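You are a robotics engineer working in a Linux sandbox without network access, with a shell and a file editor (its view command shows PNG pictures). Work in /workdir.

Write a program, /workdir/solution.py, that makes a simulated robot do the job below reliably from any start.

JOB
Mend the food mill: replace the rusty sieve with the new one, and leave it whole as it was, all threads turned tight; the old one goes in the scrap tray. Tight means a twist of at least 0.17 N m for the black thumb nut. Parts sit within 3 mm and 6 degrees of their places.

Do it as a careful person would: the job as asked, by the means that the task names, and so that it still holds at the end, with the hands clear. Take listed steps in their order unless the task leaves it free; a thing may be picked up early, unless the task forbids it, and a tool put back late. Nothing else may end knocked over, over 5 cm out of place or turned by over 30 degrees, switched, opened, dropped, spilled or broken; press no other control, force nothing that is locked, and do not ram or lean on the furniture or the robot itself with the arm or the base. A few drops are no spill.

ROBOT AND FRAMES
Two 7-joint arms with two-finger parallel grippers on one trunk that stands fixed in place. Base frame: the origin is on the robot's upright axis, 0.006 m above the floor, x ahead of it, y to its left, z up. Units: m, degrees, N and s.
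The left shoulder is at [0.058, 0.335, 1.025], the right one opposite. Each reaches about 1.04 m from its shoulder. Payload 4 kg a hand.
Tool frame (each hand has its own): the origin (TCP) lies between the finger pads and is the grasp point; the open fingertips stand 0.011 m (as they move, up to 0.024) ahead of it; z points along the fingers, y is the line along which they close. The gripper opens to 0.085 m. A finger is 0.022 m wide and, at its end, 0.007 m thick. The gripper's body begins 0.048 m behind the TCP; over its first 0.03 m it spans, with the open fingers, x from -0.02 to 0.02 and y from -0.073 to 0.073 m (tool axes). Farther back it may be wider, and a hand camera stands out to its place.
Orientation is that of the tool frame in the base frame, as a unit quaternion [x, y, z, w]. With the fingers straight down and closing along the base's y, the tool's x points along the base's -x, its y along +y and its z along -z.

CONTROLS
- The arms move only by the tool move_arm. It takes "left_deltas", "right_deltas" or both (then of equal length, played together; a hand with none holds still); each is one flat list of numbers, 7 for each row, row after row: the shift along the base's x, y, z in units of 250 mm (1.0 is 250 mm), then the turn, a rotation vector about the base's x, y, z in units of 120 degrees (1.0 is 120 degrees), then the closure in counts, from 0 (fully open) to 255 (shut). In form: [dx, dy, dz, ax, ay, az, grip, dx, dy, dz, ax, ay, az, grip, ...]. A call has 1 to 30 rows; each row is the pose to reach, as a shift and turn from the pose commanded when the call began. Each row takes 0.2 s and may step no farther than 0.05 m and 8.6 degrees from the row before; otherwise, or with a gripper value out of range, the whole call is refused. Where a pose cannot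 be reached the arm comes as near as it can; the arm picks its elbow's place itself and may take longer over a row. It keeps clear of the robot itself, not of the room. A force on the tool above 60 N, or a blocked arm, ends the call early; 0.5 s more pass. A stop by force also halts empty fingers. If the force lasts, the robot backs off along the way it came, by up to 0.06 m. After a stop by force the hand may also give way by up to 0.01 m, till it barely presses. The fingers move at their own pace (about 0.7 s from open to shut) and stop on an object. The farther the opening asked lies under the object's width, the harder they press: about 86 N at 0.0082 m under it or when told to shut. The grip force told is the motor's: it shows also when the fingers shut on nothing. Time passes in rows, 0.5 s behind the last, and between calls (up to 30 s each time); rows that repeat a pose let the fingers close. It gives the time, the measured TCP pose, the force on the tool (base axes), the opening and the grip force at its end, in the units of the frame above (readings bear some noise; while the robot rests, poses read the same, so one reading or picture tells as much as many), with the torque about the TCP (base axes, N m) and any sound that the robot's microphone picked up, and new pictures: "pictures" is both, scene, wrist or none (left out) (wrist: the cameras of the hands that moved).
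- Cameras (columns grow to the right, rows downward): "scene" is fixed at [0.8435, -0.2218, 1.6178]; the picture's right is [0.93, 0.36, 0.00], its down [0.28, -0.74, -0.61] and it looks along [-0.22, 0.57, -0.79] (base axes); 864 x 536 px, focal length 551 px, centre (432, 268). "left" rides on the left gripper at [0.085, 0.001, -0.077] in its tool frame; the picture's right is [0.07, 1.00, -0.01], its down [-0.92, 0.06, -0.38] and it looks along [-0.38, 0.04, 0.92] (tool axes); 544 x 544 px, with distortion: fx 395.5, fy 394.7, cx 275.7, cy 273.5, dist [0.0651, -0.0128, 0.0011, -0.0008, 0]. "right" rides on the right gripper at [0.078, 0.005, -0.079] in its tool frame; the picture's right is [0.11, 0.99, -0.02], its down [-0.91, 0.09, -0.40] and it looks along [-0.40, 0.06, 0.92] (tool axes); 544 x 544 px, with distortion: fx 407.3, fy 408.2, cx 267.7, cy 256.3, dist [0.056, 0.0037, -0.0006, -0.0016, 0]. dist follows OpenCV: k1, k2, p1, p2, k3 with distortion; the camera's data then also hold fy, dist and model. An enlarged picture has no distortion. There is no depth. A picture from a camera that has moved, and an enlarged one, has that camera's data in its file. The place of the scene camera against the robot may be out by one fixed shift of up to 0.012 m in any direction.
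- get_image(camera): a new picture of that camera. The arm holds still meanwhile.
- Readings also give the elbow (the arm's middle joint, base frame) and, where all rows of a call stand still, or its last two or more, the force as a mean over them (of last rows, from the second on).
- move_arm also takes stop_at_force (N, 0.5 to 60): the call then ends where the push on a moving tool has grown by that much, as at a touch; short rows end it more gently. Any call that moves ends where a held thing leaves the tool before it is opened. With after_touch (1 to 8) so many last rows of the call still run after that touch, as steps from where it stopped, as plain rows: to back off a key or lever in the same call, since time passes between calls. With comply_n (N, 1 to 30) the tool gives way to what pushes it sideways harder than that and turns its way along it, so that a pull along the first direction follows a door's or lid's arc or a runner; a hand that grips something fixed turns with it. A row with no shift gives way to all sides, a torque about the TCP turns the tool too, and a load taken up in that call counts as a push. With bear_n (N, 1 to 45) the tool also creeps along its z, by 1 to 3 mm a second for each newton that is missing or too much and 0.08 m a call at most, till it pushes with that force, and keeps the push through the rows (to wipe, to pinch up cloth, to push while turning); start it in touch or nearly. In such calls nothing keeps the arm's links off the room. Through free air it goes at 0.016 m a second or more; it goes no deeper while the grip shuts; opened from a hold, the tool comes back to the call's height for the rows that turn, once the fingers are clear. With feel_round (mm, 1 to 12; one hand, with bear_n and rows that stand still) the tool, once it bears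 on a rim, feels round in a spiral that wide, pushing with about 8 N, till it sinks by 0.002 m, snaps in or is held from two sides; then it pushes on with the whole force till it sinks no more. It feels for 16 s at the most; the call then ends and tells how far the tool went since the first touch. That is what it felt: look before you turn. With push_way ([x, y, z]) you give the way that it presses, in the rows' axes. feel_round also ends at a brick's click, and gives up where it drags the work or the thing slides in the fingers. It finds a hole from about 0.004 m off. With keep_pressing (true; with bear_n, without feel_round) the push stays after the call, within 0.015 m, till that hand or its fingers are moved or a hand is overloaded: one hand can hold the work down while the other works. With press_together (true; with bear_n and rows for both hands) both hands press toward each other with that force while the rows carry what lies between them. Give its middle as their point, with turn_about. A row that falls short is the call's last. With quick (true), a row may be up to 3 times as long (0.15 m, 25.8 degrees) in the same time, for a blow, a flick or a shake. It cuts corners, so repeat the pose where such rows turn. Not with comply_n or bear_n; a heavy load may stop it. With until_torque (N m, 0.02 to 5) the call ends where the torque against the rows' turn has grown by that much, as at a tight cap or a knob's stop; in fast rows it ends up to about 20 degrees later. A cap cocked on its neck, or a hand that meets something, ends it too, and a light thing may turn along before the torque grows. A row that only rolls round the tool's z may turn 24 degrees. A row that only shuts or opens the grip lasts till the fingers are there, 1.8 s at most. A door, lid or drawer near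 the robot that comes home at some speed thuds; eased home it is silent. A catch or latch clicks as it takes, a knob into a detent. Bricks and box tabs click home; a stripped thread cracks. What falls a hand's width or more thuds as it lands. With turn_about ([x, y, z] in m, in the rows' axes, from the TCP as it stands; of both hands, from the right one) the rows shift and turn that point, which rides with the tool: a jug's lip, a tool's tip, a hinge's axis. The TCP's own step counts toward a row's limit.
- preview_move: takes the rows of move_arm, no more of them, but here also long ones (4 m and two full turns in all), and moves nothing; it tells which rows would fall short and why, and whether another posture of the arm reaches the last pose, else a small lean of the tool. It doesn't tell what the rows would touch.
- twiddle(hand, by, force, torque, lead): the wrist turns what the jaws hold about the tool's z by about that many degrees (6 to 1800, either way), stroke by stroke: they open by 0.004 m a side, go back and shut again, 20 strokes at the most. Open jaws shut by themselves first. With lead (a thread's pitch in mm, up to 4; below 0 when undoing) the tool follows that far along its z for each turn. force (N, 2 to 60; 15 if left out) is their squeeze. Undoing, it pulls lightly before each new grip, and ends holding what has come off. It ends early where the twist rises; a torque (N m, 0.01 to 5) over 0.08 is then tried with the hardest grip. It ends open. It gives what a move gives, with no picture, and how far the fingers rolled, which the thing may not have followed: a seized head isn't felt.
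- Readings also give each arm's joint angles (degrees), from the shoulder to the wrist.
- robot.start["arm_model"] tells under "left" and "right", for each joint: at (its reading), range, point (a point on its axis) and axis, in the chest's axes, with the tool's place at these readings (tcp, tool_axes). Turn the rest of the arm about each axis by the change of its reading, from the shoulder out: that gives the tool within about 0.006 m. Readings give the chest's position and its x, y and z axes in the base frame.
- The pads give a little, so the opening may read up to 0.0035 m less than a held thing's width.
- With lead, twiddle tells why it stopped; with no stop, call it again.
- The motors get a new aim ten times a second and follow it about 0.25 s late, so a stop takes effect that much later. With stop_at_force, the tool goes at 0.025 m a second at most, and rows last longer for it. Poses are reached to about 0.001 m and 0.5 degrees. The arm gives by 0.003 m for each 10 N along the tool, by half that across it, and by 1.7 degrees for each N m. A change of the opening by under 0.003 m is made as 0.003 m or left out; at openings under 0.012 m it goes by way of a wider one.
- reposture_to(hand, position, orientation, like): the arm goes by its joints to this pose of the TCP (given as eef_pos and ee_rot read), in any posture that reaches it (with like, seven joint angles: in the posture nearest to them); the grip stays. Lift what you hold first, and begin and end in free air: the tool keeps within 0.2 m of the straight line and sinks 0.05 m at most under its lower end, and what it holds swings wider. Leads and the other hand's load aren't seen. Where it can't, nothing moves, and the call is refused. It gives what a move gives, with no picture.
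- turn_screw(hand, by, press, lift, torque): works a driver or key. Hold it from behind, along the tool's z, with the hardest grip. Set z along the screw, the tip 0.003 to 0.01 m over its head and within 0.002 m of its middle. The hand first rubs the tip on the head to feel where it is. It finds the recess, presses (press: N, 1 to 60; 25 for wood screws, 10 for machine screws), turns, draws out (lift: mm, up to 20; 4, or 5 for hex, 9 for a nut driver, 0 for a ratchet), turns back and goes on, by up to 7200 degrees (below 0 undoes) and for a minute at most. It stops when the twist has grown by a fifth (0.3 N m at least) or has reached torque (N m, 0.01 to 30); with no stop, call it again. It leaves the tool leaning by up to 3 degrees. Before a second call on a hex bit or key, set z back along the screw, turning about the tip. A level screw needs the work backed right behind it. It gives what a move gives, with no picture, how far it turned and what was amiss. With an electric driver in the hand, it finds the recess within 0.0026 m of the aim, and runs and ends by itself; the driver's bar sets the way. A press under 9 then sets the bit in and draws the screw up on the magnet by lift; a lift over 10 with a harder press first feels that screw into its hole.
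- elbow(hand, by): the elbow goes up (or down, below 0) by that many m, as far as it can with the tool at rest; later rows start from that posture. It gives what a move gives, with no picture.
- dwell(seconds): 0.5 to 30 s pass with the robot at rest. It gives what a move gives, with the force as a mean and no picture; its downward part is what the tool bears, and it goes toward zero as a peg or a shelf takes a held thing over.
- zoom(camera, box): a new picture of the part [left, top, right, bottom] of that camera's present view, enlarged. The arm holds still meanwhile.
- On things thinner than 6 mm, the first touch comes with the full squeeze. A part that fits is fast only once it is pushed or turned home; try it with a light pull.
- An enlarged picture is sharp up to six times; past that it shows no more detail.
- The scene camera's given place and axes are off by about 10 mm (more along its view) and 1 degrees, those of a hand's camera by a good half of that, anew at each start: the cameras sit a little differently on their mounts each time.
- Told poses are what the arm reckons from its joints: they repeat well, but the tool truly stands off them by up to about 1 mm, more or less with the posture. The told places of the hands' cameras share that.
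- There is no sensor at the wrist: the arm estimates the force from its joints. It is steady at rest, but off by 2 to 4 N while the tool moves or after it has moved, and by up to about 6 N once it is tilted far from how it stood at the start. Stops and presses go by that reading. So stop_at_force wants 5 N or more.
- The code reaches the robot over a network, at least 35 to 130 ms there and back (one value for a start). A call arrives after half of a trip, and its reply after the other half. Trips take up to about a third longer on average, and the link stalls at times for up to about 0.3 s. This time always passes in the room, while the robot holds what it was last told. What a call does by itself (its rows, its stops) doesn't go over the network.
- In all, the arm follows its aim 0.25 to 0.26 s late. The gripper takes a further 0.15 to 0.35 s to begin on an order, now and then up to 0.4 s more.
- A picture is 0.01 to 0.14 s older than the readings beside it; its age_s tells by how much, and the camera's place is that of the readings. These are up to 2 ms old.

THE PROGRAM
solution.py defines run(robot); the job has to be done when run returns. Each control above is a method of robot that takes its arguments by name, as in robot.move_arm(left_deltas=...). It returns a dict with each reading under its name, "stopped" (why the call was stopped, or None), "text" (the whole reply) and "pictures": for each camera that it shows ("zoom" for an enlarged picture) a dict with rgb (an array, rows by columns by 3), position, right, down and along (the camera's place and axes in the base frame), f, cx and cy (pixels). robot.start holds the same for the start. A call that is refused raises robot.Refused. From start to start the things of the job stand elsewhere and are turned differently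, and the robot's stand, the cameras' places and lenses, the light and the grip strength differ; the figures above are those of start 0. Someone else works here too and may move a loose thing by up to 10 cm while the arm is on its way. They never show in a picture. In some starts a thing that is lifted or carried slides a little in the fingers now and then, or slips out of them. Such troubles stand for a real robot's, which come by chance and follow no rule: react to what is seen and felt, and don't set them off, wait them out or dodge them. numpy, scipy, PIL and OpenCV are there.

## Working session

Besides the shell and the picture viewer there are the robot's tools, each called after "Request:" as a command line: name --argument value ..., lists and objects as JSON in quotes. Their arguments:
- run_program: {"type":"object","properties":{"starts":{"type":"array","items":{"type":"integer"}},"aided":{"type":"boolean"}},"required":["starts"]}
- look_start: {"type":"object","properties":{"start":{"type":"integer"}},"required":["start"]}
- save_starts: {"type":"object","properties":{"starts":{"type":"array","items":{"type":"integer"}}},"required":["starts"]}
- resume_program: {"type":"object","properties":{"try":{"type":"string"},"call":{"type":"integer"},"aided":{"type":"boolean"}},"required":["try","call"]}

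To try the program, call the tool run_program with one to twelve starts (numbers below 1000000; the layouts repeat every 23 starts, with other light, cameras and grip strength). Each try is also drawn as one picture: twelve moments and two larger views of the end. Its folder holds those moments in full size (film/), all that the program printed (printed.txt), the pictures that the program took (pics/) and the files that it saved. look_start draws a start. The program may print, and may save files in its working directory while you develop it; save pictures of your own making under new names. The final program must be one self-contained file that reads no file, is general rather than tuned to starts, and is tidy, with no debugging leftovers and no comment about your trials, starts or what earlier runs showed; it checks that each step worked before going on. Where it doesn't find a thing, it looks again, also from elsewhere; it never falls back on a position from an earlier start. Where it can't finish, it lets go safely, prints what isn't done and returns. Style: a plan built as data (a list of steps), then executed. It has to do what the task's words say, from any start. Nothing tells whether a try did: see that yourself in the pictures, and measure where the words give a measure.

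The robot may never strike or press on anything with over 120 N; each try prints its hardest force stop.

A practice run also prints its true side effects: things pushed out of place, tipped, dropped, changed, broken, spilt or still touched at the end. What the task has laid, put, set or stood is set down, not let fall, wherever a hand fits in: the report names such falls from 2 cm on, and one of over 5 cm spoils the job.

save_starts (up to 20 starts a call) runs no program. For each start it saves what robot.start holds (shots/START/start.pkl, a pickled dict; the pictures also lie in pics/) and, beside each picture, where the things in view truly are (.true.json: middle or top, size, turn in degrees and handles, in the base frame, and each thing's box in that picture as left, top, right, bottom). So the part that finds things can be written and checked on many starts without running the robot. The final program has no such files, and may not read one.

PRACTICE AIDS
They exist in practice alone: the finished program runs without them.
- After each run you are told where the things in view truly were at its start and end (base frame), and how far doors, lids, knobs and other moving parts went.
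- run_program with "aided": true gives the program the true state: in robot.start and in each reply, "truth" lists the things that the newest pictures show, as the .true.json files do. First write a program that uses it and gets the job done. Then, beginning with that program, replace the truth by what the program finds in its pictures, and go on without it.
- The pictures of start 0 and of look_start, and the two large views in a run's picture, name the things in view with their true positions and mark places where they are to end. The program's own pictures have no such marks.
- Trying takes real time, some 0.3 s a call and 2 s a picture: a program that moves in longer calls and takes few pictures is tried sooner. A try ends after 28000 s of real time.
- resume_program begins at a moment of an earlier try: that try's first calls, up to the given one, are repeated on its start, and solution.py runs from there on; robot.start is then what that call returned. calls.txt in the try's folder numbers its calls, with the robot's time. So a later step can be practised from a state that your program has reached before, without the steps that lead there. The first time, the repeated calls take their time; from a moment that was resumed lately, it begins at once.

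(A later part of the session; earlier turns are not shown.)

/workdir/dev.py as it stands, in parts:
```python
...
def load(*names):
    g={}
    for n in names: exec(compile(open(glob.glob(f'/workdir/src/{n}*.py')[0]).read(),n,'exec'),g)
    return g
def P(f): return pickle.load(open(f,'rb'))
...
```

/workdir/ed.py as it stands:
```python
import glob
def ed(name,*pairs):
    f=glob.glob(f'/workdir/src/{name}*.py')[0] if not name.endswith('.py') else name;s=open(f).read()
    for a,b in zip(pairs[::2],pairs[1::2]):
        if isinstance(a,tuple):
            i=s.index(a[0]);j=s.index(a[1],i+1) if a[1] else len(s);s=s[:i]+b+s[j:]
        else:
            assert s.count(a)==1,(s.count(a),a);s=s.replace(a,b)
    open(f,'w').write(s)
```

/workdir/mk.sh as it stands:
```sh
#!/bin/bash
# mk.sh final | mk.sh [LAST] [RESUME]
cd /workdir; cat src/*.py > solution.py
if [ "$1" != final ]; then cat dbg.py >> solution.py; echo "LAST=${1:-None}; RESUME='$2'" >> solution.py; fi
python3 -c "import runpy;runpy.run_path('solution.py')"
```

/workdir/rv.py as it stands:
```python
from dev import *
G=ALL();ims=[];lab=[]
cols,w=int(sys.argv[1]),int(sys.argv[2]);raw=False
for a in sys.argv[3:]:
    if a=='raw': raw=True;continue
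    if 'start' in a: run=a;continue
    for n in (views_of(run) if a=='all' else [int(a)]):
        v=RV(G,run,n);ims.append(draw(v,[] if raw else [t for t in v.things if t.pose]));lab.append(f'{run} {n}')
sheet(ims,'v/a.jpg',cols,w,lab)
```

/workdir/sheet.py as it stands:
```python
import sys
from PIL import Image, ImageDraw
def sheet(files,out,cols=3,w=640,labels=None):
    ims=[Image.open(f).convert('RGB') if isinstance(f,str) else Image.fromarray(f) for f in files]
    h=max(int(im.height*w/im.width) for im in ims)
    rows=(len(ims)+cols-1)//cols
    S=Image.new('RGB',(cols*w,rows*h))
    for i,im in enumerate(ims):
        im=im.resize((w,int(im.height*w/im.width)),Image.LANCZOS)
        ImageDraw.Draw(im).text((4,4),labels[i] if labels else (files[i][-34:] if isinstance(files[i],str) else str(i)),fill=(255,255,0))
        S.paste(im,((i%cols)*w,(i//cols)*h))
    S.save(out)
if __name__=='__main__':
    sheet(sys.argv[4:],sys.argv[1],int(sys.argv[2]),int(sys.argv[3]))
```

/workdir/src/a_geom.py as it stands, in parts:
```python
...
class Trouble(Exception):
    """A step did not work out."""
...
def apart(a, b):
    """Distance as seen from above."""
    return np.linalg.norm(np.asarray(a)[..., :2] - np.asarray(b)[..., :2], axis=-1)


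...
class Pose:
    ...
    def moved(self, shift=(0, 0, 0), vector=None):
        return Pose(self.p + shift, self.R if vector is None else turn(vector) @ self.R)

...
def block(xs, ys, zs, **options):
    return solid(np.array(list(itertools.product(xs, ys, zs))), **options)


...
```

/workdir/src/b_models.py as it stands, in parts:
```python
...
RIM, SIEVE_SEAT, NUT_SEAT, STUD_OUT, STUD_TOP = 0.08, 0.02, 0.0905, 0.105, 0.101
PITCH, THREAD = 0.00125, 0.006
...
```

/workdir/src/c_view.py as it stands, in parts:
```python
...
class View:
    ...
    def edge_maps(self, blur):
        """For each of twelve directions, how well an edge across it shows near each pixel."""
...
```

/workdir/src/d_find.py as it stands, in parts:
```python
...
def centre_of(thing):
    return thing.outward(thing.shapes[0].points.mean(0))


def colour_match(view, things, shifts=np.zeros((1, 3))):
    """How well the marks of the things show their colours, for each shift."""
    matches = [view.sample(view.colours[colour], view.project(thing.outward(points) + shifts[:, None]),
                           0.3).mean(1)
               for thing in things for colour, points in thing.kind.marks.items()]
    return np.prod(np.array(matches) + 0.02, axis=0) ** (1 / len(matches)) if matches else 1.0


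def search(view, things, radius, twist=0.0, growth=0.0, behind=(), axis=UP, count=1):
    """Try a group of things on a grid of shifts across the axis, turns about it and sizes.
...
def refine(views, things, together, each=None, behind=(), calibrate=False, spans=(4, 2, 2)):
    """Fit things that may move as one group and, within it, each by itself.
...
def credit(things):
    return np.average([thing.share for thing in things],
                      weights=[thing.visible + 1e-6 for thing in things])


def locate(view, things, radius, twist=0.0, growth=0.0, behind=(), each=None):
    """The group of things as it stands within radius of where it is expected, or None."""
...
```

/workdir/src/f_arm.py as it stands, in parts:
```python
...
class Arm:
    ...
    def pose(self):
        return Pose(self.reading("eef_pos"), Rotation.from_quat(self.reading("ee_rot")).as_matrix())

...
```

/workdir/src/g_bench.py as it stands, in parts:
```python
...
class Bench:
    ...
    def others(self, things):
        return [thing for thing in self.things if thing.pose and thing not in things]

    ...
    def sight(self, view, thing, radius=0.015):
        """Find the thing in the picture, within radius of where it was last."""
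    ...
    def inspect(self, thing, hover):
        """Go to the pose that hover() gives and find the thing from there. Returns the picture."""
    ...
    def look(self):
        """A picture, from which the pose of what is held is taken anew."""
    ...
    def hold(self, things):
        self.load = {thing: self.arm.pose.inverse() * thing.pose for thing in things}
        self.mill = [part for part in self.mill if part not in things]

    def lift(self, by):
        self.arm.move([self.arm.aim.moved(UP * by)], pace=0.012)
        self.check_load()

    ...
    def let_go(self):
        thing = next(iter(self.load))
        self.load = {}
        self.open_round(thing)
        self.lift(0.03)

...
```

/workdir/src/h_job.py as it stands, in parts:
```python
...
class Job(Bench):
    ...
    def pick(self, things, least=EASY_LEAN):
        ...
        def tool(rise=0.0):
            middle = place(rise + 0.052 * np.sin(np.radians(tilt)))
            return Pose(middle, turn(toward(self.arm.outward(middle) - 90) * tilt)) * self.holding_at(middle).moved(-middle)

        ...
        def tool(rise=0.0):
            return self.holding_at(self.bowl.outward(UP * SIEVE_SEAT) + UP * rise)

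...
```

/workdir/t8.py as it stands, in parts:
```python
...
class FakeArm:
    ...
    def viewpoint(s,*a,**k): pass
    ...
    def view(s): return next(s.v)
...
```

View /workdir/v/a.jpg

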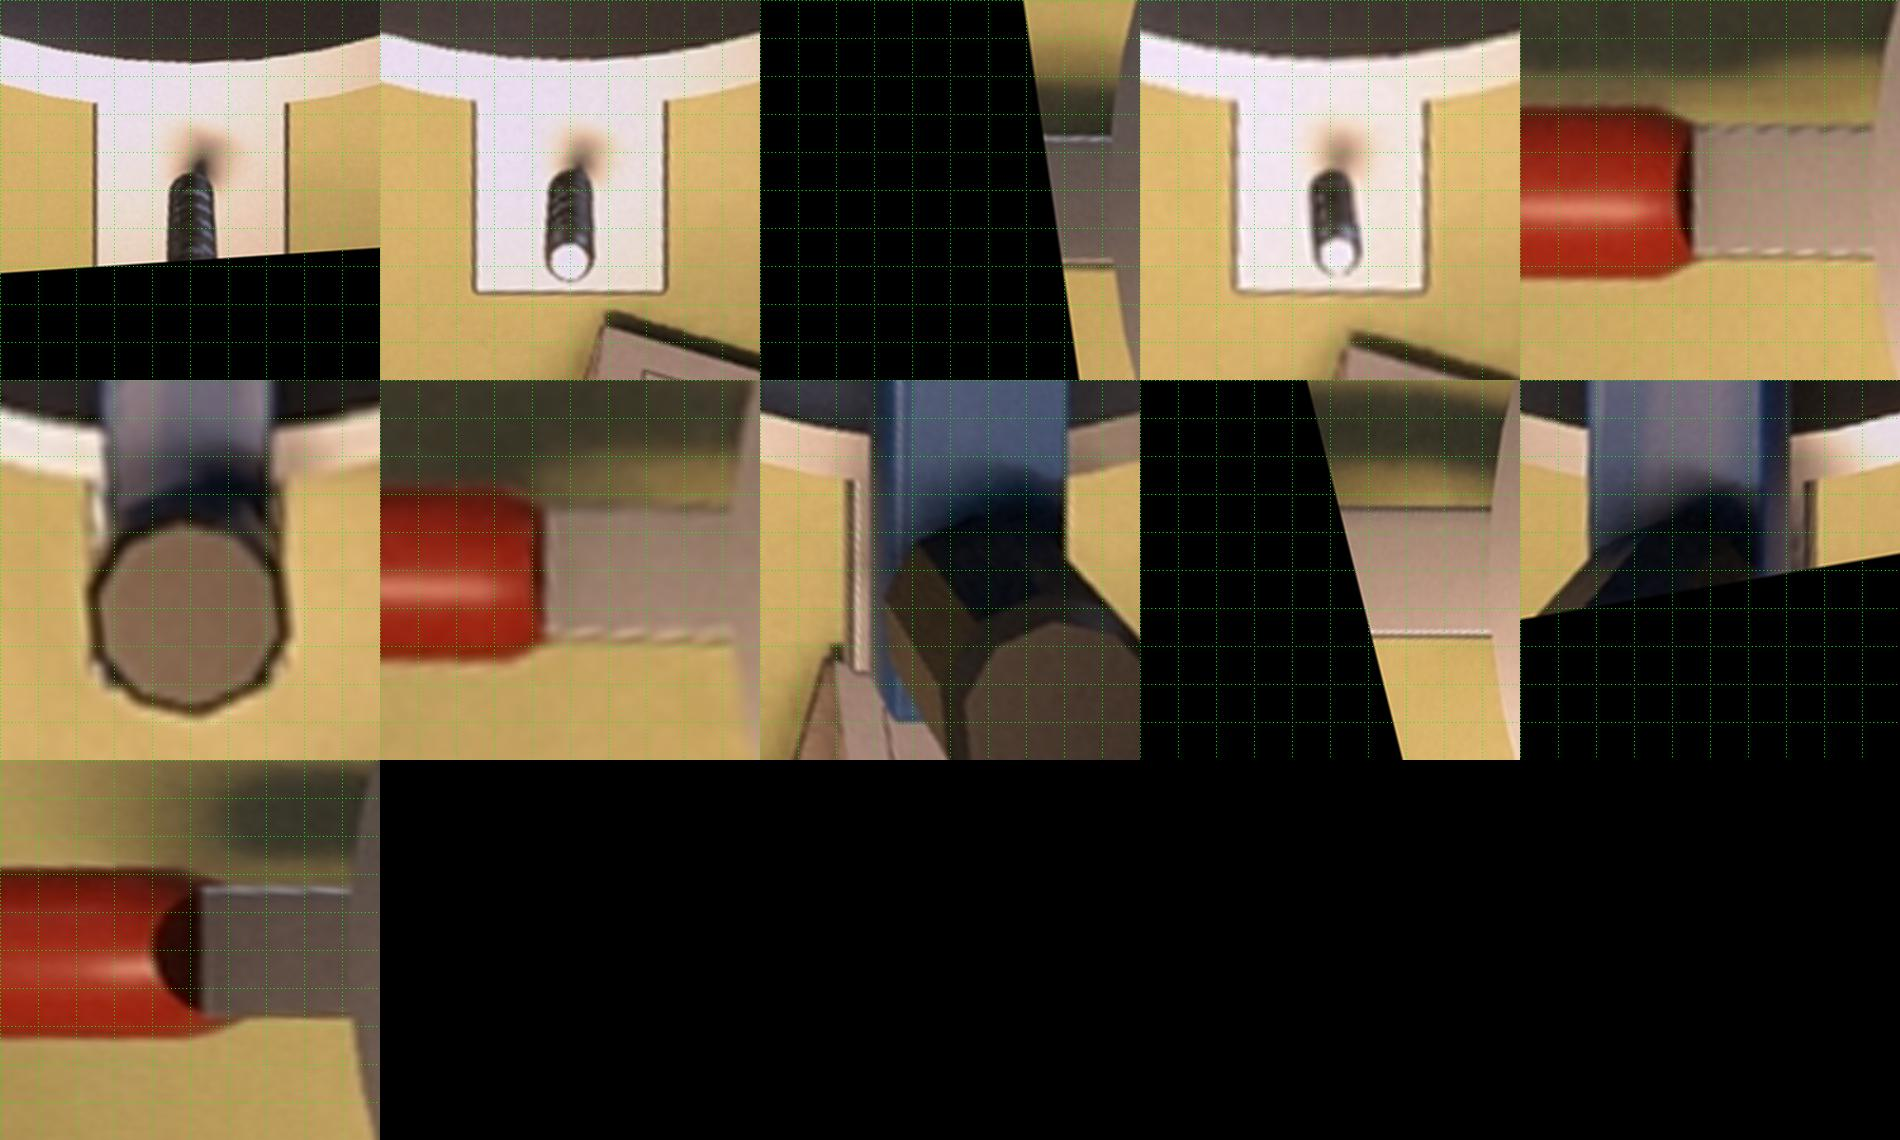

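```bash
cd /workdir && python3 - <<'EOF'
from ed import ed
ed('b_','''     block((-0.21, -0.119)''','''     *(block((-0.0126, 0.0126), (side * 0.093, side * 0.1184), (0.077, RIM)) for side in (1, -1)),
     block((-0.21, -0.119)''',
'PITCH, THREAD = 0.00125, 0.006','PITCH, THREAD = 0.0011, 0.0065')
ed('c_','''                 "dotted": (self.edge_maps(2).max(0), 0.3, 0.7)}''','''                 "dotted": (self.edge_maps(2).max(0) * (red - blue < 0.6), 0.3, 0.7)}''')
ed('d_',('    count, least_colour = (1, 0.2)','def calibrate'),'''    near = radius < 0.05
    groups = search(view, things, radius, twist, growth, behind, count=1 if near else 3)
    best, least = None, 0.5
    for group in [things] * near + groups:
        if colour_match(view, group) > (0.2 if near else 0.5):
            group = refine([view], group, together, each, behind)
            if credit(group) > least:
                best, least = group, credit(group) + 0.02
    return best


''')
ed('g_','''        seen = locate(view, group, radius, twist, 0.1 * (thing is self.tray), self.others(ignored), own)
        if seen:
''','''        growth = 0.1 * (thing is self.tray and radius > 0.05)
        seen = locate(view, group, radius, twist, growth, self.others(ignored), own)
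        if seen and thing not in self.mill and apart(seen[0].pose.p, self.bowl.pose.p) < 0.06:
            return False
        if seen:
''')
ed('h_','''(THREAD + 0.0006) * nut.size - np.clip''','''(THREAD + 0.0006) * nut.size - np.clip''',
('        mill = self.mill\n','    def screw_on_nut'),'''        self.sight(self.arm.view(), stud)
        mill, before = self.mill, stud.pose.p
        self.hold([nut])
        self.lift(0.008)
        if not self.sight(self.look(), stud) or apart(stud.pose.p, before) > 0.0015:
            self.lift(-0.008)
            self.mill = mill
            self.let_go()
            raise Trouble("the thumb nut has not come off")

''',
'''        self.inspect(self.bowl, lambda: self.arm.viewpoint(centre_of(self.bowl), 0.25))
        self.pick(self.works)
        self.inspect(self.bowl, lambda: tool(0.09))
''','''        self.pick(self.works)
        self.inspect(self.bowl, lambda: tool(0.075).moved(self.bowl.pose.R[:, 0] * 0.025))
''')
EOF
./mk.sh
```

```text
(no output)
```

Request:
run_program --starts '[22,0,16,17]' --aided true

```text
start 22: the program ran to its end; ended at 439 s after 166 calls; force stops 0; side effects: fm sieve old is still touched; picture: runs/019_start22/film.png
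truly, at the start (base frame, m): food mill bowl middle [0.519, 0.638, 0.763], turned -56.0 degrees; new sieve middle [0.608, 0.393, 0.725], turned -70.0 degrees; mill paddle middle [0.551, 0.59, 0.777], turned -56.0 degrees; blue mill bridge middle [0.551, 0.591, 0.797], turned -56.0 degrees; black thumb nut middle [0.465, 0.532, 0.812], turned -56.0 degrees; black thumb nut middle [0.638, 0.649, 0.814], turned 46.0 degrees; mill crank middle [0.568, 0.566, 0.825], turned -56.0 degrees; rusty sieve middle [0.551, 0.591, 0.745], turned -56.0 degrees; scrap top [0.807, 0.363, 0.717], turned -29.0 degrees; tablecloth clip middle [0.645, -0.016, 0.735], turned 51.0 degrees
truly, at the end (base frame, m): food mill bowl middle [0.52, 0.637, 0.763], turned -56.0 degrees; new sieve middle [0.608, 0.393, 0.725], turned -70.0 degrees; mill paddle middle [0.29, 0.773, 0.754], turned -21.0 degrees; blue mill bridge middle [0.291, 0.773, 0.773], turned -21.0 degrees; black thumb nut middle [0.322, 0.622, 0.723], turned 174.0 degrees; black thumb nut middle [0.581, 0.781, 0.723], turned -104.0 degrees; mill crank middle [0.318, 0.762, 0.802], turned -21.0 degrees; rusty sieve middle [0.606, 0.48, 1.037], turned -66.0 degrees; scrap top [0.807, 0.363, 0.717], turned -29.0 degrees; scrap tray middle [0.807, 0.363, 0.724], turned -29.0 degrees; leaflet middle [0.896, 0.619, 0.836], turned -40.0 degrees
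e "solution.py", line 1435, in g
    _log('STEP',i,title,'real %.0f'%(time.time()-t0));return f(j,*a)
                                                             ~^^^^^^
  File "solution.py", line 1306, in scrap_old_sieve
    self.inspect(self.tray, lambda: tool(0.07))
    ~~~~~~~~~~~~^^^^^^^^^^^^^^^^^^^^^^^^^^^^^^^
  File "solution.py", line 913, in inspect
    raise Trouble(f"the {thing.name} does not show clearly from near")
<run_path>.Trouble: the scrap tray does not show clearly from near

start 0: the program ran to its end; ended at 589 s after 276 calls; force stops 0; side effects: fm nut1 is still touched; picture: runs/019_start0/film.png
truly, at the start (base frame, m): food mill bowl middle [0.586, 0.601, 0.761], turned -56.0 degrees; new sieve middle [0.718, 0.376, 0.725], turned 21.0 degrees; mill paddle middle [0.616, 0.557, 0.774], turned -56.0 degrees; blue mill bridge middle [0.616, 0.557, 0.793], turned -56.0 degrees; black thumb nut middle [0.535, 0.502, 0.807], turned -56.0 degrees; black thumb nut middle [0.697, 0.612, 0.808], turned 162.0 degrees; mill crank middle [0.632, 0.534, 0.819], turned -56.0 degrees; rusty sieve middle [0.616, 0.557, 0.744], turned -56.0 degrees; scrap top [0.864, 0.178, 0.718], turned -36.0 degrees; tablecloth clip middle [0.636, -0.12, 0.736], turned 39.0 degrees
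truly, at the end (base frame, m): food mill bowl middle [0.579, 0.645, 0.761], turned -72.0 degrees; new sieve middle [0.594, 0.594, 0.744], turned 23.0 degrees; mill paddle middle [0.595, 0.594, 0.774], turned -76.0 degrees; blue mill bridge middle [0.595, 0.594, 0.793], turned -73.0 degrees; black thumb nut middle [0.356, 0.677, 0.723], turned 172.0 degrees; black thumb nut middle [0.689, 0.623, 0.807], turned 174.0 degrees; mill crank middle [0.601, 0.567, 0.819], turned -76.0 degrees; rusty sieve middle [0.87, 0.181, 0.73], turned -88.0 degrees; scrap top [0.864, 0.178, 0.718], turned -36.0 degrees; leaflet middle [1.024, 0.442, 0.857], turned -51.0 degrees; tablecloth clip middle [0.636, -0.12, 0.736], turned 39.0 degrees
ine 1270, in tighten
    self.regrip(nut, max(self.swerve_at(nut), 40 - half) if seated else half, FIRM if seated else LIGHT)
    ~~~~~~~~~~~^^^^^^^^^^^^^^^^^^^^^^^^^^^^^^^^^^^^^^^^^^^^^^^^^^^^^^^^^^^^^^^^^^^^^^^^^^^^^^^^^^^^^^^^^
  File "solution.py", line 1186, in regrip
    self.squeeze(nut, squeeze)
    ~~~~~~~~~~~~^^^^^^^^^^^^^^
  File "solution.py", line 985, in squeeze
    raise Trouble(f"the fingers have missed the {thing.name}")
<run_path>.Trouble: the fingers have missed the thumb nut

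start 16: the program ran to its end; ended at 544 s after 223 calls; force stops 0; side effects: fm sieve old is still touched; picture: runs/019_start16/film.png
truly, at the start (base frame, m): food mill bowl middle [0.636, 0.603, 0.778], turned -67.0 degrees; new sieve middle [0.764, 0.371, 0.741], turned 19.0 degrees; mill paddle middle [0.658, 0.552, 0.792], turned -67.0 degrees; blue mill bridge middle [0.658, 0.552, 0.812], turned -67.0 degrees; black thumb nut middle [0.564, 0.511, 0.827], turned -67.0 degrees; black thumb nut middle [0.752, 0.592, 0.829], turned -74.0 degrees; mill crank middle [0.67, 0.525, 0.839], turned -67.0 degrees; rusty sieve middle [0.658, 0.552, 0.76], turned -67.0 degrees; scrap top [0.948, 0.149, 0.733], turned -41.0 degrees; tablecloth clip middle [0.71, -0.142, 0.751], turned 38.0 degrees
truly, at the end (base frame, m): food mill bowl middle [0.636, 0.596, 0.778], turned -66.0 degrees; new sieve middle [0.764, 0.371, 0.741], turned 19.0 degrees; mill paddle middle [0.577, 0.872, 0.769], turned -39.0 degrees; blue mill bridge middle [0.577, 0.872, 0.788], turned -39.0 degrees; black thumb nut middle [0.427, 0.701, 0.739], turned 170.0 degrees; black thumb nut middle [0.727, 0.721, 0.739], turned 92.0 degrees; mill crank middle [0.6, 0.854, 0.817], turned -39.0 degrees; rusty sieve middle [0.741, 0.299, 1.047], turned -77.0 degrees; scrap top [0.948, 0.149, 0.733], turned -41.0 degrees; tablecloth clip middle [0.71, -0.142, 0.751], turned 38.0 degrees; scrap tray middle [0.948, 0.149, 0.739], turned -41.0 degrees
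e "solution.py", line 1435, in g
    _log('STEP',i,title,'real %.0f'%(time.time()-t0));return f(j,*a)
                                                             ~^^^^^^
  File "solution.py", line 1306, in scrap_old_sieve
    self.inspect(self.tray, lambda: tool(0.07))
    ~~~~~~~~~~~~^^^^^^^^^^^^^^^^^^^^^^^^^^^^^^^
  File "solution.py", line 913, in inspect
    raise Trouble(f"the {thing.name} does not show clearly from near")
<run_path>.Trouble: the scrap tray does not show clearly from near

start 17: the program ran to its end; ended at 814 s after 363 calls; force stops 0; side effects: fm nut1 is still touched; picture: runs/019_start17/film.png
truly, at the start (base frame, m): food mill bowl middle [0.702, -0.395, 0.766], turned -126.0 degrees; new sieve middle [0.359, -0.778, 0.729], turned -70.0 degrees; mill paddle middle [0.669, -0.442, 0.781], turned -126.0 degrees; blue mill bridge middle [0.669, -0.442, 0.801], turned -126.0 degrees; black thumb nut middle [0.584, -0.38, 0.817], turned -126.0 degrees; black thumb nut middle [0.753, -0.503, 0.817], turned -31.0 degrees; mill crank middle [0.651, -0.466, 0.829], turned -126.0 degrees; rusty sieve middle [0.669, -0.442, 0.749], turned -126.0 degrees; scrap top [0.459, -0.569, 0.721], turned -125.0 degrees; scrap tray middle [0.459, -0.569, 0.728], turned -125.0 degrees
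truly, at the end (base frame, m): food mill bowl middle [0.71, -0.395, 0.766], turned -143.0 degrees; new sieve middle [0.665, -0.43, 0.749], turned -43.0 degrees; mill paddle middle [0.665, -0.43, 0.781], turned -143.0 degrees; blue mill bridge middle [0.665, -0.43, 0.801], turned -143.0 degrees; black thumb nut middle [0.737, -0.163, 0.727], turned 104.0 degrees; black thumb nut middle [0.728, -0.513, 0.816], turned 34.0 degrees; mill crank middle [0.641, -0.448, 0.829], turned -143.0 degrees; rusty sieve middle [0.459, -0.571, 0.733], turned -145.0 degrees; scrap top [0.459, -0.569, 0.721], turned -125.0 degrees; scrap tray middle [0.459, -0.569, 0.728], turned -125.0 degrees; leaflet middle [0.663, -0.866, 0.848], turned -128.0 degrees
ine 1270, in tighten
    self.regrip(nut, max(self.swerve_at(nut), 40 - half) if seated else half, FIRM if seated else LIGHT)
    ~~~~~~~~~~~^^^^^^^^^^^^^^^^^^^^^^^^^^^^^^^^^^^^^^^^^^^^^^^^^^^^^^^^^^^^^^^^^^^^^^^^^^^^^^^^^^^^^^^^^
  File "solution.py", line 1186, in regrip
    self.squeeze(nut, squeeze)
    ~~~~~~~~~~~~^^^^^^^^^^^^^^
  File "solution.py", line 985, in squeeze
    raise Trouble(f"the fingers have missed the {thing.name}")
<run_path>.Trouble: the fingers have missed the thumb nut
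```

```bash
cd /workdir && sed -n '/STEP 7/,/TROUBLE/p' runs/019_start0/log.txt | grep -vE "view$|g0 j|seen stud" | sed 's/ j\[.*//' | cut -c1-150 | head -100; python3 rv.py 4 470 019_start22 $(grep -B5 "NOT SIGHTED scrap" runs/019_start22/log.txt | grep view | awk '$1>100{print $1}' | head -2) 019_start16 $(grep -B5 "NOT SIGHTED scrap" runs/019_start16/log.txt | grep view | awk '$1>100{print $1}' | head -2)
```

```text
157 383 STEP 7 put back the crank, bridge and paddle real 576
160 388   seen crank (355.4 857.8 692.5) yaw -18.0 tilt 0.1 size 0.928 share 0.84 err(-0.3 0.0 -0.8) true yaw -18.0 tilt 0
160 388   seen bridge (355.3 858.1 692.4) yaw -18.0 tilt 0.1 size 0.928 share 0.83 err(-0.8 -0.0 0.2) true yaw -18.0 tilt 0
163 395     grip 1 p(352.2 852.9 806.9) e(-0.4 -0.1 -0.3) r0.3 F[0, 1, 1] Tz0.16 w22.1 g84
163 395   held crank (-3.5 0.2 26.1) [ 0.341  0.001 -0.94 ]
163 395   held bridge (-33.6 -0.1 109.7) [ 0.341  0.001 -0.94 ]
164 402     move 27 p(624.3 531.8 903.1) e(0.1 0.4 -0.0) r0.1 F[-1, 1, -1] Tz0.16 w22.1 g83
165 402   seen crank (629.4 534.0 788.6) yaw -57.1 tilt 0.1 size 0.928 share 0.87 err(-0.4 0.7 -0.7) true yaw -57.0 tilt 0
165 402   seen bridge (629.5 534.3 788.3) yaw -57.1 tilt 0.1 size 0.928 share 0.60 err(-0.4 0.3 0.2) true yaw -57.0 tilt 0
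165 402   held crank (-3.5 -0.2 26.2) [ 0.344  0.001 -0.939]
165 402   held bridge (-34.0 -0.5 109.8) [ 0.344  0.001 -0.939]
165 402   seen bowl (616.1 554.6 713.6) yaw -56.9 tilt 0.0 size 0.928 share 0.78
166 404     move 7 p(610.8 552.6 856.0) e(0.0 0.5 -0.4) r0.3 F[0, 1, 1] Tz0.11 w22.1 g84
167 407     feel 10 p(610.8 552.5 828.3) e(0.0 0.4 -0.1) r0.3 F[2, 0, 1] Tz0.23 w22.1 g84
169 410 STEP 8 screw the far thumb nut tight real 609
172 414   seen thumb nut (575.2 807.9 713.5) yaw -136.8 tilt 0.3 size 0.928 share 0.73 err(-0.8 -0.1 -0.3) true yaw 25.0 tilt 0
175 419     grip 1 p(574.7 807.7 740.7) e(-0.5 -0.2 0.4) r0.3 F[0, 0, 1] Tz0.15 w24.0 g49
175 419   held thumb nut (0.5 0.2 24.0) [-0.003 -0.001 -1.   ]
176 424     move 20 p(707.9 601.2 852.9) e(-0.4 -0.2 0.1) r0.4 F[-1, 0, 0] Tz0.08 w24.0 g49
177 424   seen thumb nut (708.8 600.7 825.9) yaw -31.5 tilt 0.1 size 0.928 share 0.70 err(-0.2 0.7 -0.8) true yaw 130.0 tilt 0
177 424   held thumb nut (-1.0 -0.0 23.8) [-0.001  0.    -1.   ]
177 424   seen bowl (616.0 554.5 713.6) yaw -56.6 tilt 0.0 size 0.928 share 0.88
177 424   seen bridge (615.8 554.4 713.5) yaw -57.0 tilt 0.1 size 0.928 share 0.88 err(-1.1 0.5 -0.6) true yaw -57.0 tilt 0
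177 424   stud ('(-0.1 -0.0 0.0)', 0.6)
178 427     move 4 p(696.7 608.7 839.7) e(0.3 0.0 -0.4) r0.4 F[1, 2, 1] Tz0.17 w24.0 g50
179 428     feel 4 p(696.9 608.5 829.8) e(0.5 -0.2 -0.3) r0.4 F[2, 1, 3] Tz0.11 w24.0 g50
180 433     screw 11 p(698.6 606.9 829.5) e(0.9 0.4 0.1) r0.3 F[4, 1, 1] Tz0.03 w24.0 g49
181 434   twist -0.07 z 4.5
183 440     grip 1 p(696.1 609.3 828.8) e(-0.3 0.6 -0.6) r0.3 F[1, 0, 1] Tz0.07 w24.0 g20
184 444     screw 11 p(696.9 607.0 828.2) e(-0.8 0.5 -0.5) r0.5 F[-1, -2, 1] Tz0.13 w24.0 g20
185 446   twist 0.00 z 3.8
187 452     grip 1 p(696.7 610.0 828.6) e(0.3 1.3 -0.1) r0.3 F[2, 1, 1] Tz0.29 w24.0 g18
188 456     screw 11 p(698.9 607.1 828.1) e(1.2 0.6 0.1) r0.8 F[3, 3, 2] Tz0.16 w24.0 g18
189 457   twist -0.01 z 3.1
191 463     grip 1 p(696.8 609.4 828.2) e(0.4 0.7 0.2) r0.2 F[0, 2, 1] Tz0.04 w23.7 g17
192 468     screw 11 p(697.0 607.4 827.2) e(-0.7 0.9 -0.1) r0.4 F[0, -1, 1] Tz0.05 w23.7 g16
193 469   twist -0.04 z 2.4
195 475     grip 1 p(697.1 609.7 826.8) e(0.7 1.0 -0.5) r0.4 F[1, 2, 2] Tz0.11 w24.0 g16
196 480     screw 11 p(697.5 607.5 826.2) e(-0.2 1.0 -0.3) r0.5 F[2, 2, 2] Tz0.17 w24.0 g16
197 481   twist -0.02 z 1.6
199 487     grip 1 p(696.5 609.1 826.1) e(0.1 0.4 -0.4) r0.2 F[0, 2, 1] Tz0.16 w24.0 g19
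200 492     screw 11 p(697.6 607.0 825.3) e(-0.1 0.5 -0.5) r0.2 F[0, 0, 1] Tz0.13 w24.0 g19
201 493   twist -0.01 z 0.9
203 499     grip 1 p(696.8 609.4 825.7) e(0.4 0.7 -0.1) r0.2 F[2, 2, 0] Tz0.11 w24.0 g16
204 503     screw 11 p(698.4 606.4 825.4) e(0.7 -0.1 0.3) r0.5 F[2, 1, 0] Tz0.02 w24.0 g16
205 504   twist 0.01 z 0.2
207 510     grip 1 p(696.4 609.1 824.9) e(0.0 0.4 -0.2) r0.2 F[0, 1, 1] Tz0.21 w24.0 g17
208 515     screw 11 p(696.9 606.6 824.0) e(-0.8 0.1 -0.4) r0.6 F[-2, -1, 1] Tz0.16 w24.0 g17
209 516   twist -0.01 z -0.5
211 522     grip 1 p(696.4 609.4 824.2) e(0.0 0.7 -0.2) r0.3 F[0, 3, 1] Tz0.13 w24.0 g17
212 524     !! move_arm stopped in row 4 (left hand): the torque grew by the amount asked; the commanded pose is now the measured one
212 524     screw 11 p(697.9 609.6 823.8) e(0.0 0.0 0.0) r0.0 F[0, 0, 1] Tz0.01 w23.7 g18
213 525   twist -0.10 z -0.7
216 529     grip 1 p(698.4 608.1 824.1) e(0.6 0.0 0.4) r0.3 F[1, 1, 1] Tz0.22 w24.0 g17
217 530     !! move_arm stopped in row 2 (left hand): the torque grew by the amount asked; the commanded pose is now the measured one
217 530     screw 11 p(697.1 608.7 824.3) e(0.0 0.0 0.0) r0.0 F[-1, 2, 0] Tz0.09 w24.0 g17
218 531   twist -0.09 z -0.7
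221 534     grip 1 p(697.7 608.0 823.3) e(-0.1 -0.1 -0.4) r0.3 F[-1, 1, 1] Tz0.16 w24.0 g17
222 535     !! move_arm stopped in row 1 (left hand): the torque grew by the amount asked; the commanded pose is now the measured one
222 535     screw 11 p(697.3 608.5 823.4) e(0.0 0.0 0.0) r0.0 F[-2, 0, 2] Tz0.09 w23.7 g17
223 536   twist -0.02 z -0.7
226 539     grip 1 p(697.5 608.6 823.5) e(-0.3 0.5 -0.2) r0.3 F[-1, 0, 1] Tz-0.07 w23.7 g17
227 540     !! move_arm stopped in row 2 (left hand): the torque grew by the amount asked; the commanded pose is now the measured one
227 540     screw 11 p(696.8 609.2 823.2) e(0.0 0.0 0.0) r0.0 F[0, 2, 1] Tz0.08 w24.0 g17
228 541   twist -0.08 z -0.8
231 543     grip 1 p(697.8 608.1 823.6) e(-0.0 0.0 -0.1) r0.2 F[-1, 0, 1] Tz0.09 w24.0 g17
232 544     !! move_arm stopped in row 1 (left hand): the torque grew by the amount asked; the commanded pose is now the measured one
232 544     screw 11 p(697.2 608.8 823.6) e(0.0 0.0 0.0) r0.0 F[-1, 1, 2] Tz0.01 w23.7 g17
233 545   twist -0.04 z -0.8
236 548     grip 1 p(698.5 607.8 823.7) e(0.7 -0.3 -0.0) r0.2 F[-3, 0, 2] Tz0.10 w23.7 g18
237 549     !! move_arm stopped in row 2 (left hand): the torque grew by the amount asked; the commanded pose is now the measured one
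237 549     screw 11 p(697.4 609.1 823.9) e(0.0 0.0 0.0) r0.0 F[-3, 2, 3] Tz-0.07 w23.7 g17
238 550   twist -0.21 z -0.8
241 554     grip 1 p(697.7 609.6 824.2) e(-0.1 1.5 0.5) r0.5 F[2, 2, 1] Tz0.11 w24.0 g18
242 554     !! move_arm stopped in row 2 (left hand): the torque grew by the amount asked; the commanded pose is now the measured one
242 554     screw 12 p(695.8 609.8 824.0) e(0.0 0.0 0.0) r0.0 F[-2, 2, 2] Tz-0.06 w24.0 g20
243 556   twist -0.15 z -0.8
246 558     grip 1 p(697.8 608.5 823.9) e(-0.0 0.4 0.2) r0.1 F[0, 2, 2] Tz0.08 w24.0 g18
247 559     !! move_arm stopped in row 1 (left hand): the torque grew by the amount asked; the commanded pose is now the measured one
247 559     screw 12 p(695.8 609.5 824.0) e(0.0 0.0 0.0) r0.0 F[-2, 2, 2] Tz0.02 w24.0 g18
248 561   twist -0.01 z -0.8
251 564     grip 1 p(697.5 608.3 823.9) e(-0.3 0.2 0.2) r0.3 F[0, 3, 1] Tz-0.01 w24.0 g17
252 564     !! move_arm stopped in row 1 (left hand): the torque grew by the amount asked; the commanded pose is now the measured one
252 564     screw 12 p(695.3 608.8 823.8) e(0.0 0.0 0.0) r0.0 F[-3, 2, 3] Tz-0.07 w24.0 g22
253 566   twist -0.25 z -0.8
256 569     grip 1 p(698.3 608.4 823.8) e(0.5 0.3 0.1) r0.2 F[-2, 0, 0] Tz0.18 w24.0 g18
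257 570     !! move_arm stopped in row 2 (left hand): the torque grew by the amount asked; the commanded pose is now the measured one
257 570     screw 12 p(698.5 610.5 824.3) e(0.0 0.0 0.0) r0.0 F[2, 2, 0] Tz-0.06 w23.7 g16
258 571   twist -0.21 z -0.8
261 574     grip 1 p(698.2 608.4 823.3) e(0.4 0.3 -0.3) r0.3 F[2, 2, 1] Tz0.16 w23.7 g16
262 575     !! move_arm stopped in row 2 (left hand): the torque grew by the amount asked; the commanded pose is now the measured one
262 575     screw 11 p(697.8 609.2 823.4) e(0.0 0.0 0.0) r0.0 F[1, 3, 0] Tz0.00 w23.7 g17
263 576   twist -0.12 z -0.8
266 579     grip 1 p(698.6 608.3 823.7) e(0.8 0.2 0.1) r0.0 F[1, 2, 1] Tz-0.02 w23.7 g17
267 580     !! move_arm stopped in row 1 (left hand): the torque grew by the amount asked; the commanded pose is now the measured one
267 580     screw 11 p(695.7 609.8 823.9) e(0.0 0.0 0.0) r0.0 F[-3, 2, 2] Tz-0.12 w23.7 g18
268 581   twist -0.33 z -0.8
271 584     grip 1 p(697.8 607.9 823.9) e(-0.0 -0.2 0.3) r0.3 F[-2, 1, 1] Tz0.14 w23.0 g13
272 585     !! move_arm stopped in row 2 (left hand): the held thing left the tool; the commanded pose is now the measured one
273 586   twist -0.01 z -1.0
```

View /workdir/v/a.jpg

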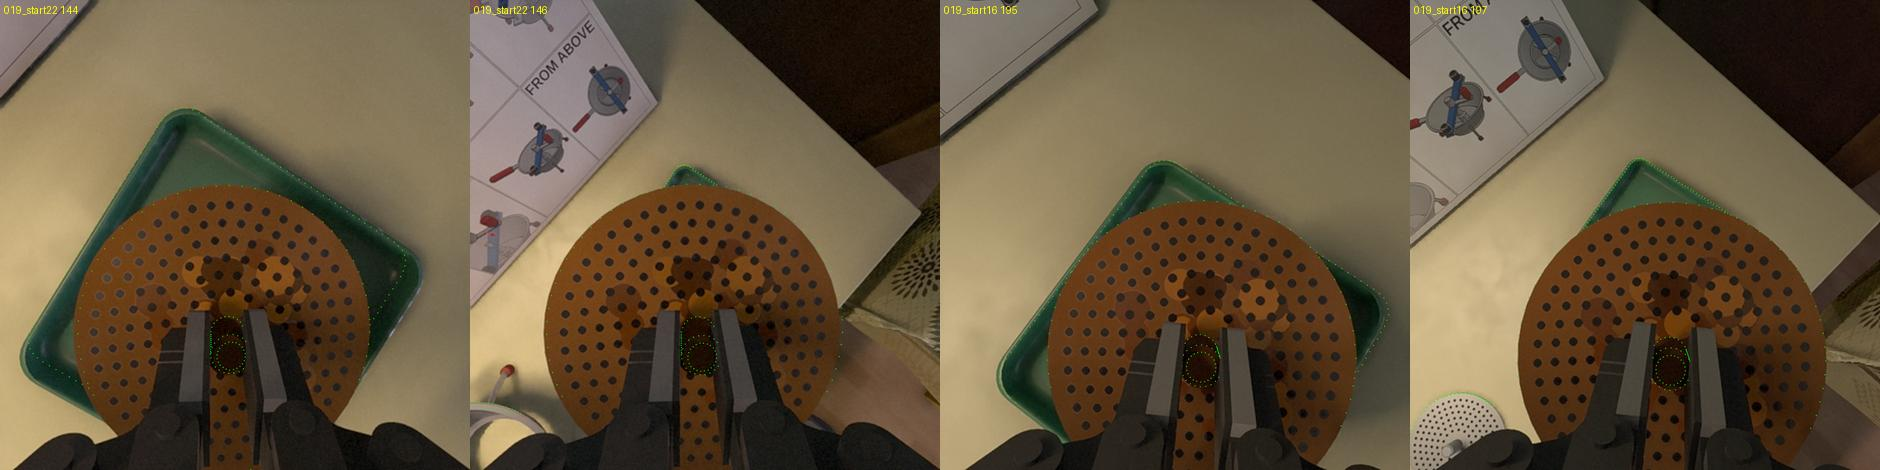

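```bash
cd /workdir && sed -n '/STEP 8/,/TROUBLE/p' runs/019_start17/log.txt | grep -E "twist|!!" | sed 's/the commanded.*//; s/move_arm stopped in//; s/(right hand): the torque grew by the amount asked;//' | awk '{$2="";printf "%s |",$0}' | cut -c1-1800; echo; grep -l -i "tight" runs/0{08,09,10,11,12,13,14}*/solution.py; wc -l runs/0{08,09,10,11,12,13,14}*/printed.txt; python3 - <<'EOF'
import json,glob
for s in range(0,23):
    for f in glob.glob(f'/workdir/shots/{s}/pics/*scene*.true.json'):
        d=json.load(open(f));d=d if isinstance(d,list) else d.get('things',d)
        print(s,[(t['name'][:9],t['size']) for t in d if 'scrap' in t['name']],end=' ')
EOF
```

```text
235  twist 0.04 z 6.6 |239  twist 0.01 z 6.2 |243  twist 0.02 z 5.9 |247  twist -0.02 z 5.6 |251  twist 0.05 z 5.3 |255  twist -0.02 z 4.9 |259  twist -0.01 z 4.6 |263  twist -0.04 z 4.3 |267  twist -0.11 z 4.0 |271  twist -0.04 z 3.6 |275  twist -0.06 z 3.3 |279  twist 0.00 z 3.0 |283  twist 0.01 z 2.7 |287  twist -0.03 z 2.3 |291  twist -0.03 z 2.0 |295  twist 0.06 z 1.7 |299  twist -0.02 z 1.4 |303  twist -0.02 z 1.0 |307  twist -0.01 z 0.7 |311  twist -0.05 z 0.4 |315  twist -0.01 z 0.0 |319  twist 0.02 z -0.3 |323  twist 0.00 z -0.6 |327  twist 0.02 z -0.9 |330  !! row 6 |331  twist -0.16 z -1.0 |335  !! row 4 |336  twist 0.05 z -1.1 |340  !! row 3 |341  twist -0.24 z -1.1 |346  twist 0.11 z -1.5 |349  !! row 3 |350  twist -0.22 z -1.5 |354  !! row 2 |355  twist -0.13 z -1.5 |359  !! row 7 (right hand): the held thing left the tool; |360  twist 0.02 z -1.7 |

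   31 runs/008_start22/printed.txt
   16 runs/009_start22/printed.txt
   35 runs/010_start22/printed.txt
   62 runs/011_start22/printed.txt
   20 runs/012_start22/printed.txt
    7 runs/013_start22/printed.txt
    9 runs/014_start22/printed.txt
  180 total
0 [('scrap', [0.147, 0.147])] 1 [('scrap', [0.134, 0.134])] 2 [('scrap', [0.147, 0.147])] 3 [('scrap', [0.144, 0.144])] 4 [('scrap', [0.14, 0.14])] 5 [('scrap', [0.135, 0.135])] 6 [('scrap', [0.143, 0.143])] 7 [('scrap', [0.145, 0.145])] 8 [('scrap', [0.147, 0.147])] 9 [('scrap', [0.133, 0.133])] 10 [('scrap', [0.141, 0.141])] 11 [('scrap', [0.15, 0.15])] 12 [('scrap', [0.137, 0.137])] 13 [('scrap', [0.15, 0.15])] 14 [('scrap', [0.156, 0.156])] 15 [('scrap', [0.146, 0.146])] 16 [('scrap', [0.139, 0.139])] 17 [('scrap', [0.149, 0.149]), ('scrap tra', [0.155, 0.155, 0.022])] 18 [('scrap', [0.14, 0.14]), ('scrap tra', [0.146, 0.146, 0.023])] 19 [('scrap', [0.154, 0.154])] 20 [('scrap', [0.141, 0.141])] 21 [('scrap', [0.136, 0.136])] 22 [('scrap', [0.154, 0.154])] 
```

```bash
cd /workdir && cut -c1-170 runs/011_start22/printed.txt | tail -48; tail -28 runs/011_start22/solution.py | cut -c1-200; python3 - <<'EOF'
from dev import *
for r,n in (('019_start22',144),('019_start16',195),('019_start0',12)):
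    print([t for t in P(f'runs/{r}/v{n:03d}.pkl')['truth'] if t['name']=='scrap tray'])
EOF
```

```text
turn 334.0 [0.4638, 0.5295, 0.8332] F [-3.9, -2.3, 3.5] Tz -0.03 w 0.0255 45.8 j7 -17.3  []
   T black thumb nut [0.465, 0.529, 0.817] 147.0 0 [0.807, 0.827] {}
   T black thumb nut [0.39, 0.71, 0.723] -99.0 0 [0.713, 0.733] {}
shut 340.1 [0.4653, 0.5285, 0.8318] F [-0.7, -1.6, 1.6] Tz -0.04 w 0.0259 46.1 j7 -80.3  []
turn 343.4 [0.4643, 0.5293, 0.8309] F [-3.9, -0.9, 4.1] Tz 0.03 w 0.0259 45.6 j7 -10.5  []
shut 349.1 [0.4652, 0.5289, 0.8328] F [-2.4, -2.7, 3.3] Tz 0.01 w 0.0252 44.8 j7 -75.6  []
turn 353.4 [0.4645, 0.5294, 0.8321] F [-2.5, -3.1, 2.5] Tz -0.06 w 0.0252 45.2 j7 19.9  []
shut 359.4 [0.4647, 0.5292, 0.832] F [-1.3, -2.1, 2.2] Tz 0.06 w 0.0259 45.3 j7 -73.6  []
turn 362.6 [0.4649, 0.53, 0.8314] F [0.3, -3.2, 2.2] Tz -0.15 w 0.0255 46.0 j7 -0.7  []
   T black thumb nut [0.465, 0.529, 0.817] 76.0 0 [0.807, 0.827] {}
   T black thumb nut [0.39, 0.71, 0.723] -99.0 0 [0.713, 0.733] {}
shut 368.6 [0.4655, 0.5288, 0.8308] F [-0.1, -0.1, 1.4] Tz -0.12 w 0.0255 46.6 j7 -84.3  []
turn 371.8 [0.4645, 0.5286, 0.8303] F [1.0, 1.0, 1.6] Tz 0.13 w 0.0255 46.3 j7 -46.0 stopped in row 7 (left hand): the torque grew by the amount  []
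   T black thumb nut [0.465, 0.529, 0.816] -3.0 0 [0.806, 0.826] {}
   T black thumb nut [0.39, 0.71, 0.723] -99.0 0 [0.713, 0.733] {}
 | clock: 371.8 ; eef_pos: [0.4645, 0.5286, 0.8303] ; ee_rot: [0.815, 0.579, -0.001, -0.001] ; ft_force: [1.0, 1.0, 1.6] ; torque: [-0.33, 0.13, 0.13] ; width: 0.0255 ; g
more 373.1 [0.4645, 0.5286, 0.8303] F [2.2, 1.1, 0.3] Tz 0.12 w 0.0255 46.0 j7 -44.4  []
-68.81025485556177
   T food mill bowl [0.519, 0.635, 0.763] -56.0 0 [0.713, 0.812] {}
   T black thumb nut [0.465, 0.529, 0.816] -6.0 0 [0.806, 0.826] {}
   T black thumb nut [0.39, 0.71, 0.723] -99.0 0 [0.713, 0.733] {}
more 374.4 [0.4644, 0.5285, 0.8302] F [1.8, 2.3, 0.2] Tz 0.1 w 0.0255 46.2 j7 -42.7  []
-66.48966415414169
more 375.8 [0.4644, 0.5285, 0.8302] F [2.2, 0.8, -0.4] Tz 0.12 w 0.0255 46.1 j7 -41.4  []
-64.67828815849492
more 377.0 [0.4644, 0.5286, 0.8302] F [0.9, 1.2, 0.7] Tz 0.11 w 0.0255 45.3 j7 -39.7  []
-62.575656749030536
   T food mill bowl [0.519, 0.635, 0.763] -56.0 0 [0.713, 0.812] {}
   T black thumb nut [0.465, 0.529, 0.816] -13.0 0 [0.806, 0.826] {}
   T black thumb nut [0.39, 0.71, 0.723] -99.0 0 [0.713, 0.733] {}
more 378.4 [0.4644, 0.5286, 0.8302] F [0.5, 1.4, 0.3] Tz 0.15 w 0.0255 45.5 j7 -38.0  []
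-60.66904353583764
more 379.6 [0.4644, 0.5286, 0.8302] F [0.6, 1.1, 0.7] Tz 0.05 w 0.0255 46.2 j7 -36.5  []
-58.82119795339458
more 380.8 [0.4643, 0.5287, 0.8302] F [0.0, 1.1, 0.4] Tz 0.09 w 0.0255 45.9 j7 -34.6  []
-56.461612609998504
   T food mill bowl [0.519, 0.635, 0.763] -56.0 0 [0.713, 0.812] {}
   T black thumb nut [0.465, 0.529, 0.816] -20.0 0 [0.806, 0.826] {}
   T black thumb nut [0.39, 0.71, 0.723] -99.0 0 [0.713, 0.733] {}
more 382.1 [0.4643, 0.5287, 0.8302] F [1.3, 2.1, 0.4] Tz 0.09 w 0.0255 45.3 j7 -33.3  []
-54.76975398333103
more 383.4 [0.4643, 0.5287, 0.8302] F [1.2, 1.6, 1.5] Tz 0.06 w 0.0255 45.7 j7 -31.6  []
-52.56644399878547
more 384.6 [0.4643, 0.5287, 0.8302] F [1.0, 1.0, 1.2] Tz 0.08 w 0.0255 45.7 j7 -29.9  []
-50.56668188381002
   T food mill bowl [0.519, 0.635, 0.763] -56.0 0 [0.713, 0.812] {}
   T black thumb nut [0.465, 0.529, 0.816] -26.0 0 [0.806, 0.826] {}
   T black thumb nut [0.39, 0.71, 0.723] -99.0 0 [0.713, 0.733] {}
def G(w): return float(np.clip(255*(1-w/0.085),0,255))
def roll(a,deg,dz,**k):
    ax=a.R.apply([0,0,1])
    return a.by(Z*dz,ax*deg,astep=k.pop('astep',23.5),**k)
def short(a,tag):
    print(tag,a.last['clock'],a.g('eef_pos'),'F',a.g('ft_force'),'Tz',a.g('torque')[2],'w',a.g('width'),a.g('grip_force'),'j7',a.g('joint angles')[6],(a.last['stopped'] or '')[:60],[ (k,v) for k,v in 
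def run(robot):
    a=Arm(robot,'left');a.grip=130
    c=np.array([0.5528,0.5895,0]);zb=0.802;table=0.713
    a.by(grip=100);a.by(Z*0.08)
    R=down(-30)
    park=np.array([0.34,0.66,0])
    a.go(park+Z*0.9,R);a.go(park+Z*0.77,R);a.go(park+Z*(table+0.027),R);a.by(grip=G(0.02))
    a.go(park+Z*0.87,R,step=0.02)
    y=np.radians(-55.3); p=c-0.1045*np.array([-np.sin(y),np.cos(y),0])
    a.go(p+Z*0.87,R,step=0.02);a.go(p+Z*(zb+0.027+0.018),R);short(a,'over');truth(robot,'nut')
    a.go(p+Z*(zb+0.027+0.005),R,stop_at_force=5);short(a,'on');truth(robot,'nut')
    z=zb+0.027+0.005
    for k in range(14):
        roll(a,144,-0.0005,until_torque=0.2,astep=16);short(a,'turn')
        if k%3==0 or a.last['stopped']: truth(robot,'nut')
        if a.last['stopped']: a.say();break
        z-=0.0005
        a.by(grip=G(0.034))
        roll(a,-144,0); a.go(p+Z*(z+0.0007),R,grip=G(0.02),hold=5);short(a,'shut');a.by(-Z*0.0007)
    for k in range(10):
        roll(a,2,0,hold=2);short(a,'more');print(a.R.as_euler('zyx',degrees=True)[0])
        if k%3==0: truth(robot,'nut','bowl')
[{'name': 'scrap tray', 'centre': [0.807, 0.363, 0.724], 'size': [0.16, 0.16, 0.023], 'yaw': -29.0, 'tilt': 0, 'foot_top_z': [0.713, 0.736]}]
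[{'name': 'scrap tray', 'centre': [0.948, 0.149, 0.739], 'size': [0.145, 0.145, 0.021], 'yaw': -41.0, 'tilt': 0, 'foot_top_z': [0.729, 0.75]}]
[]
```

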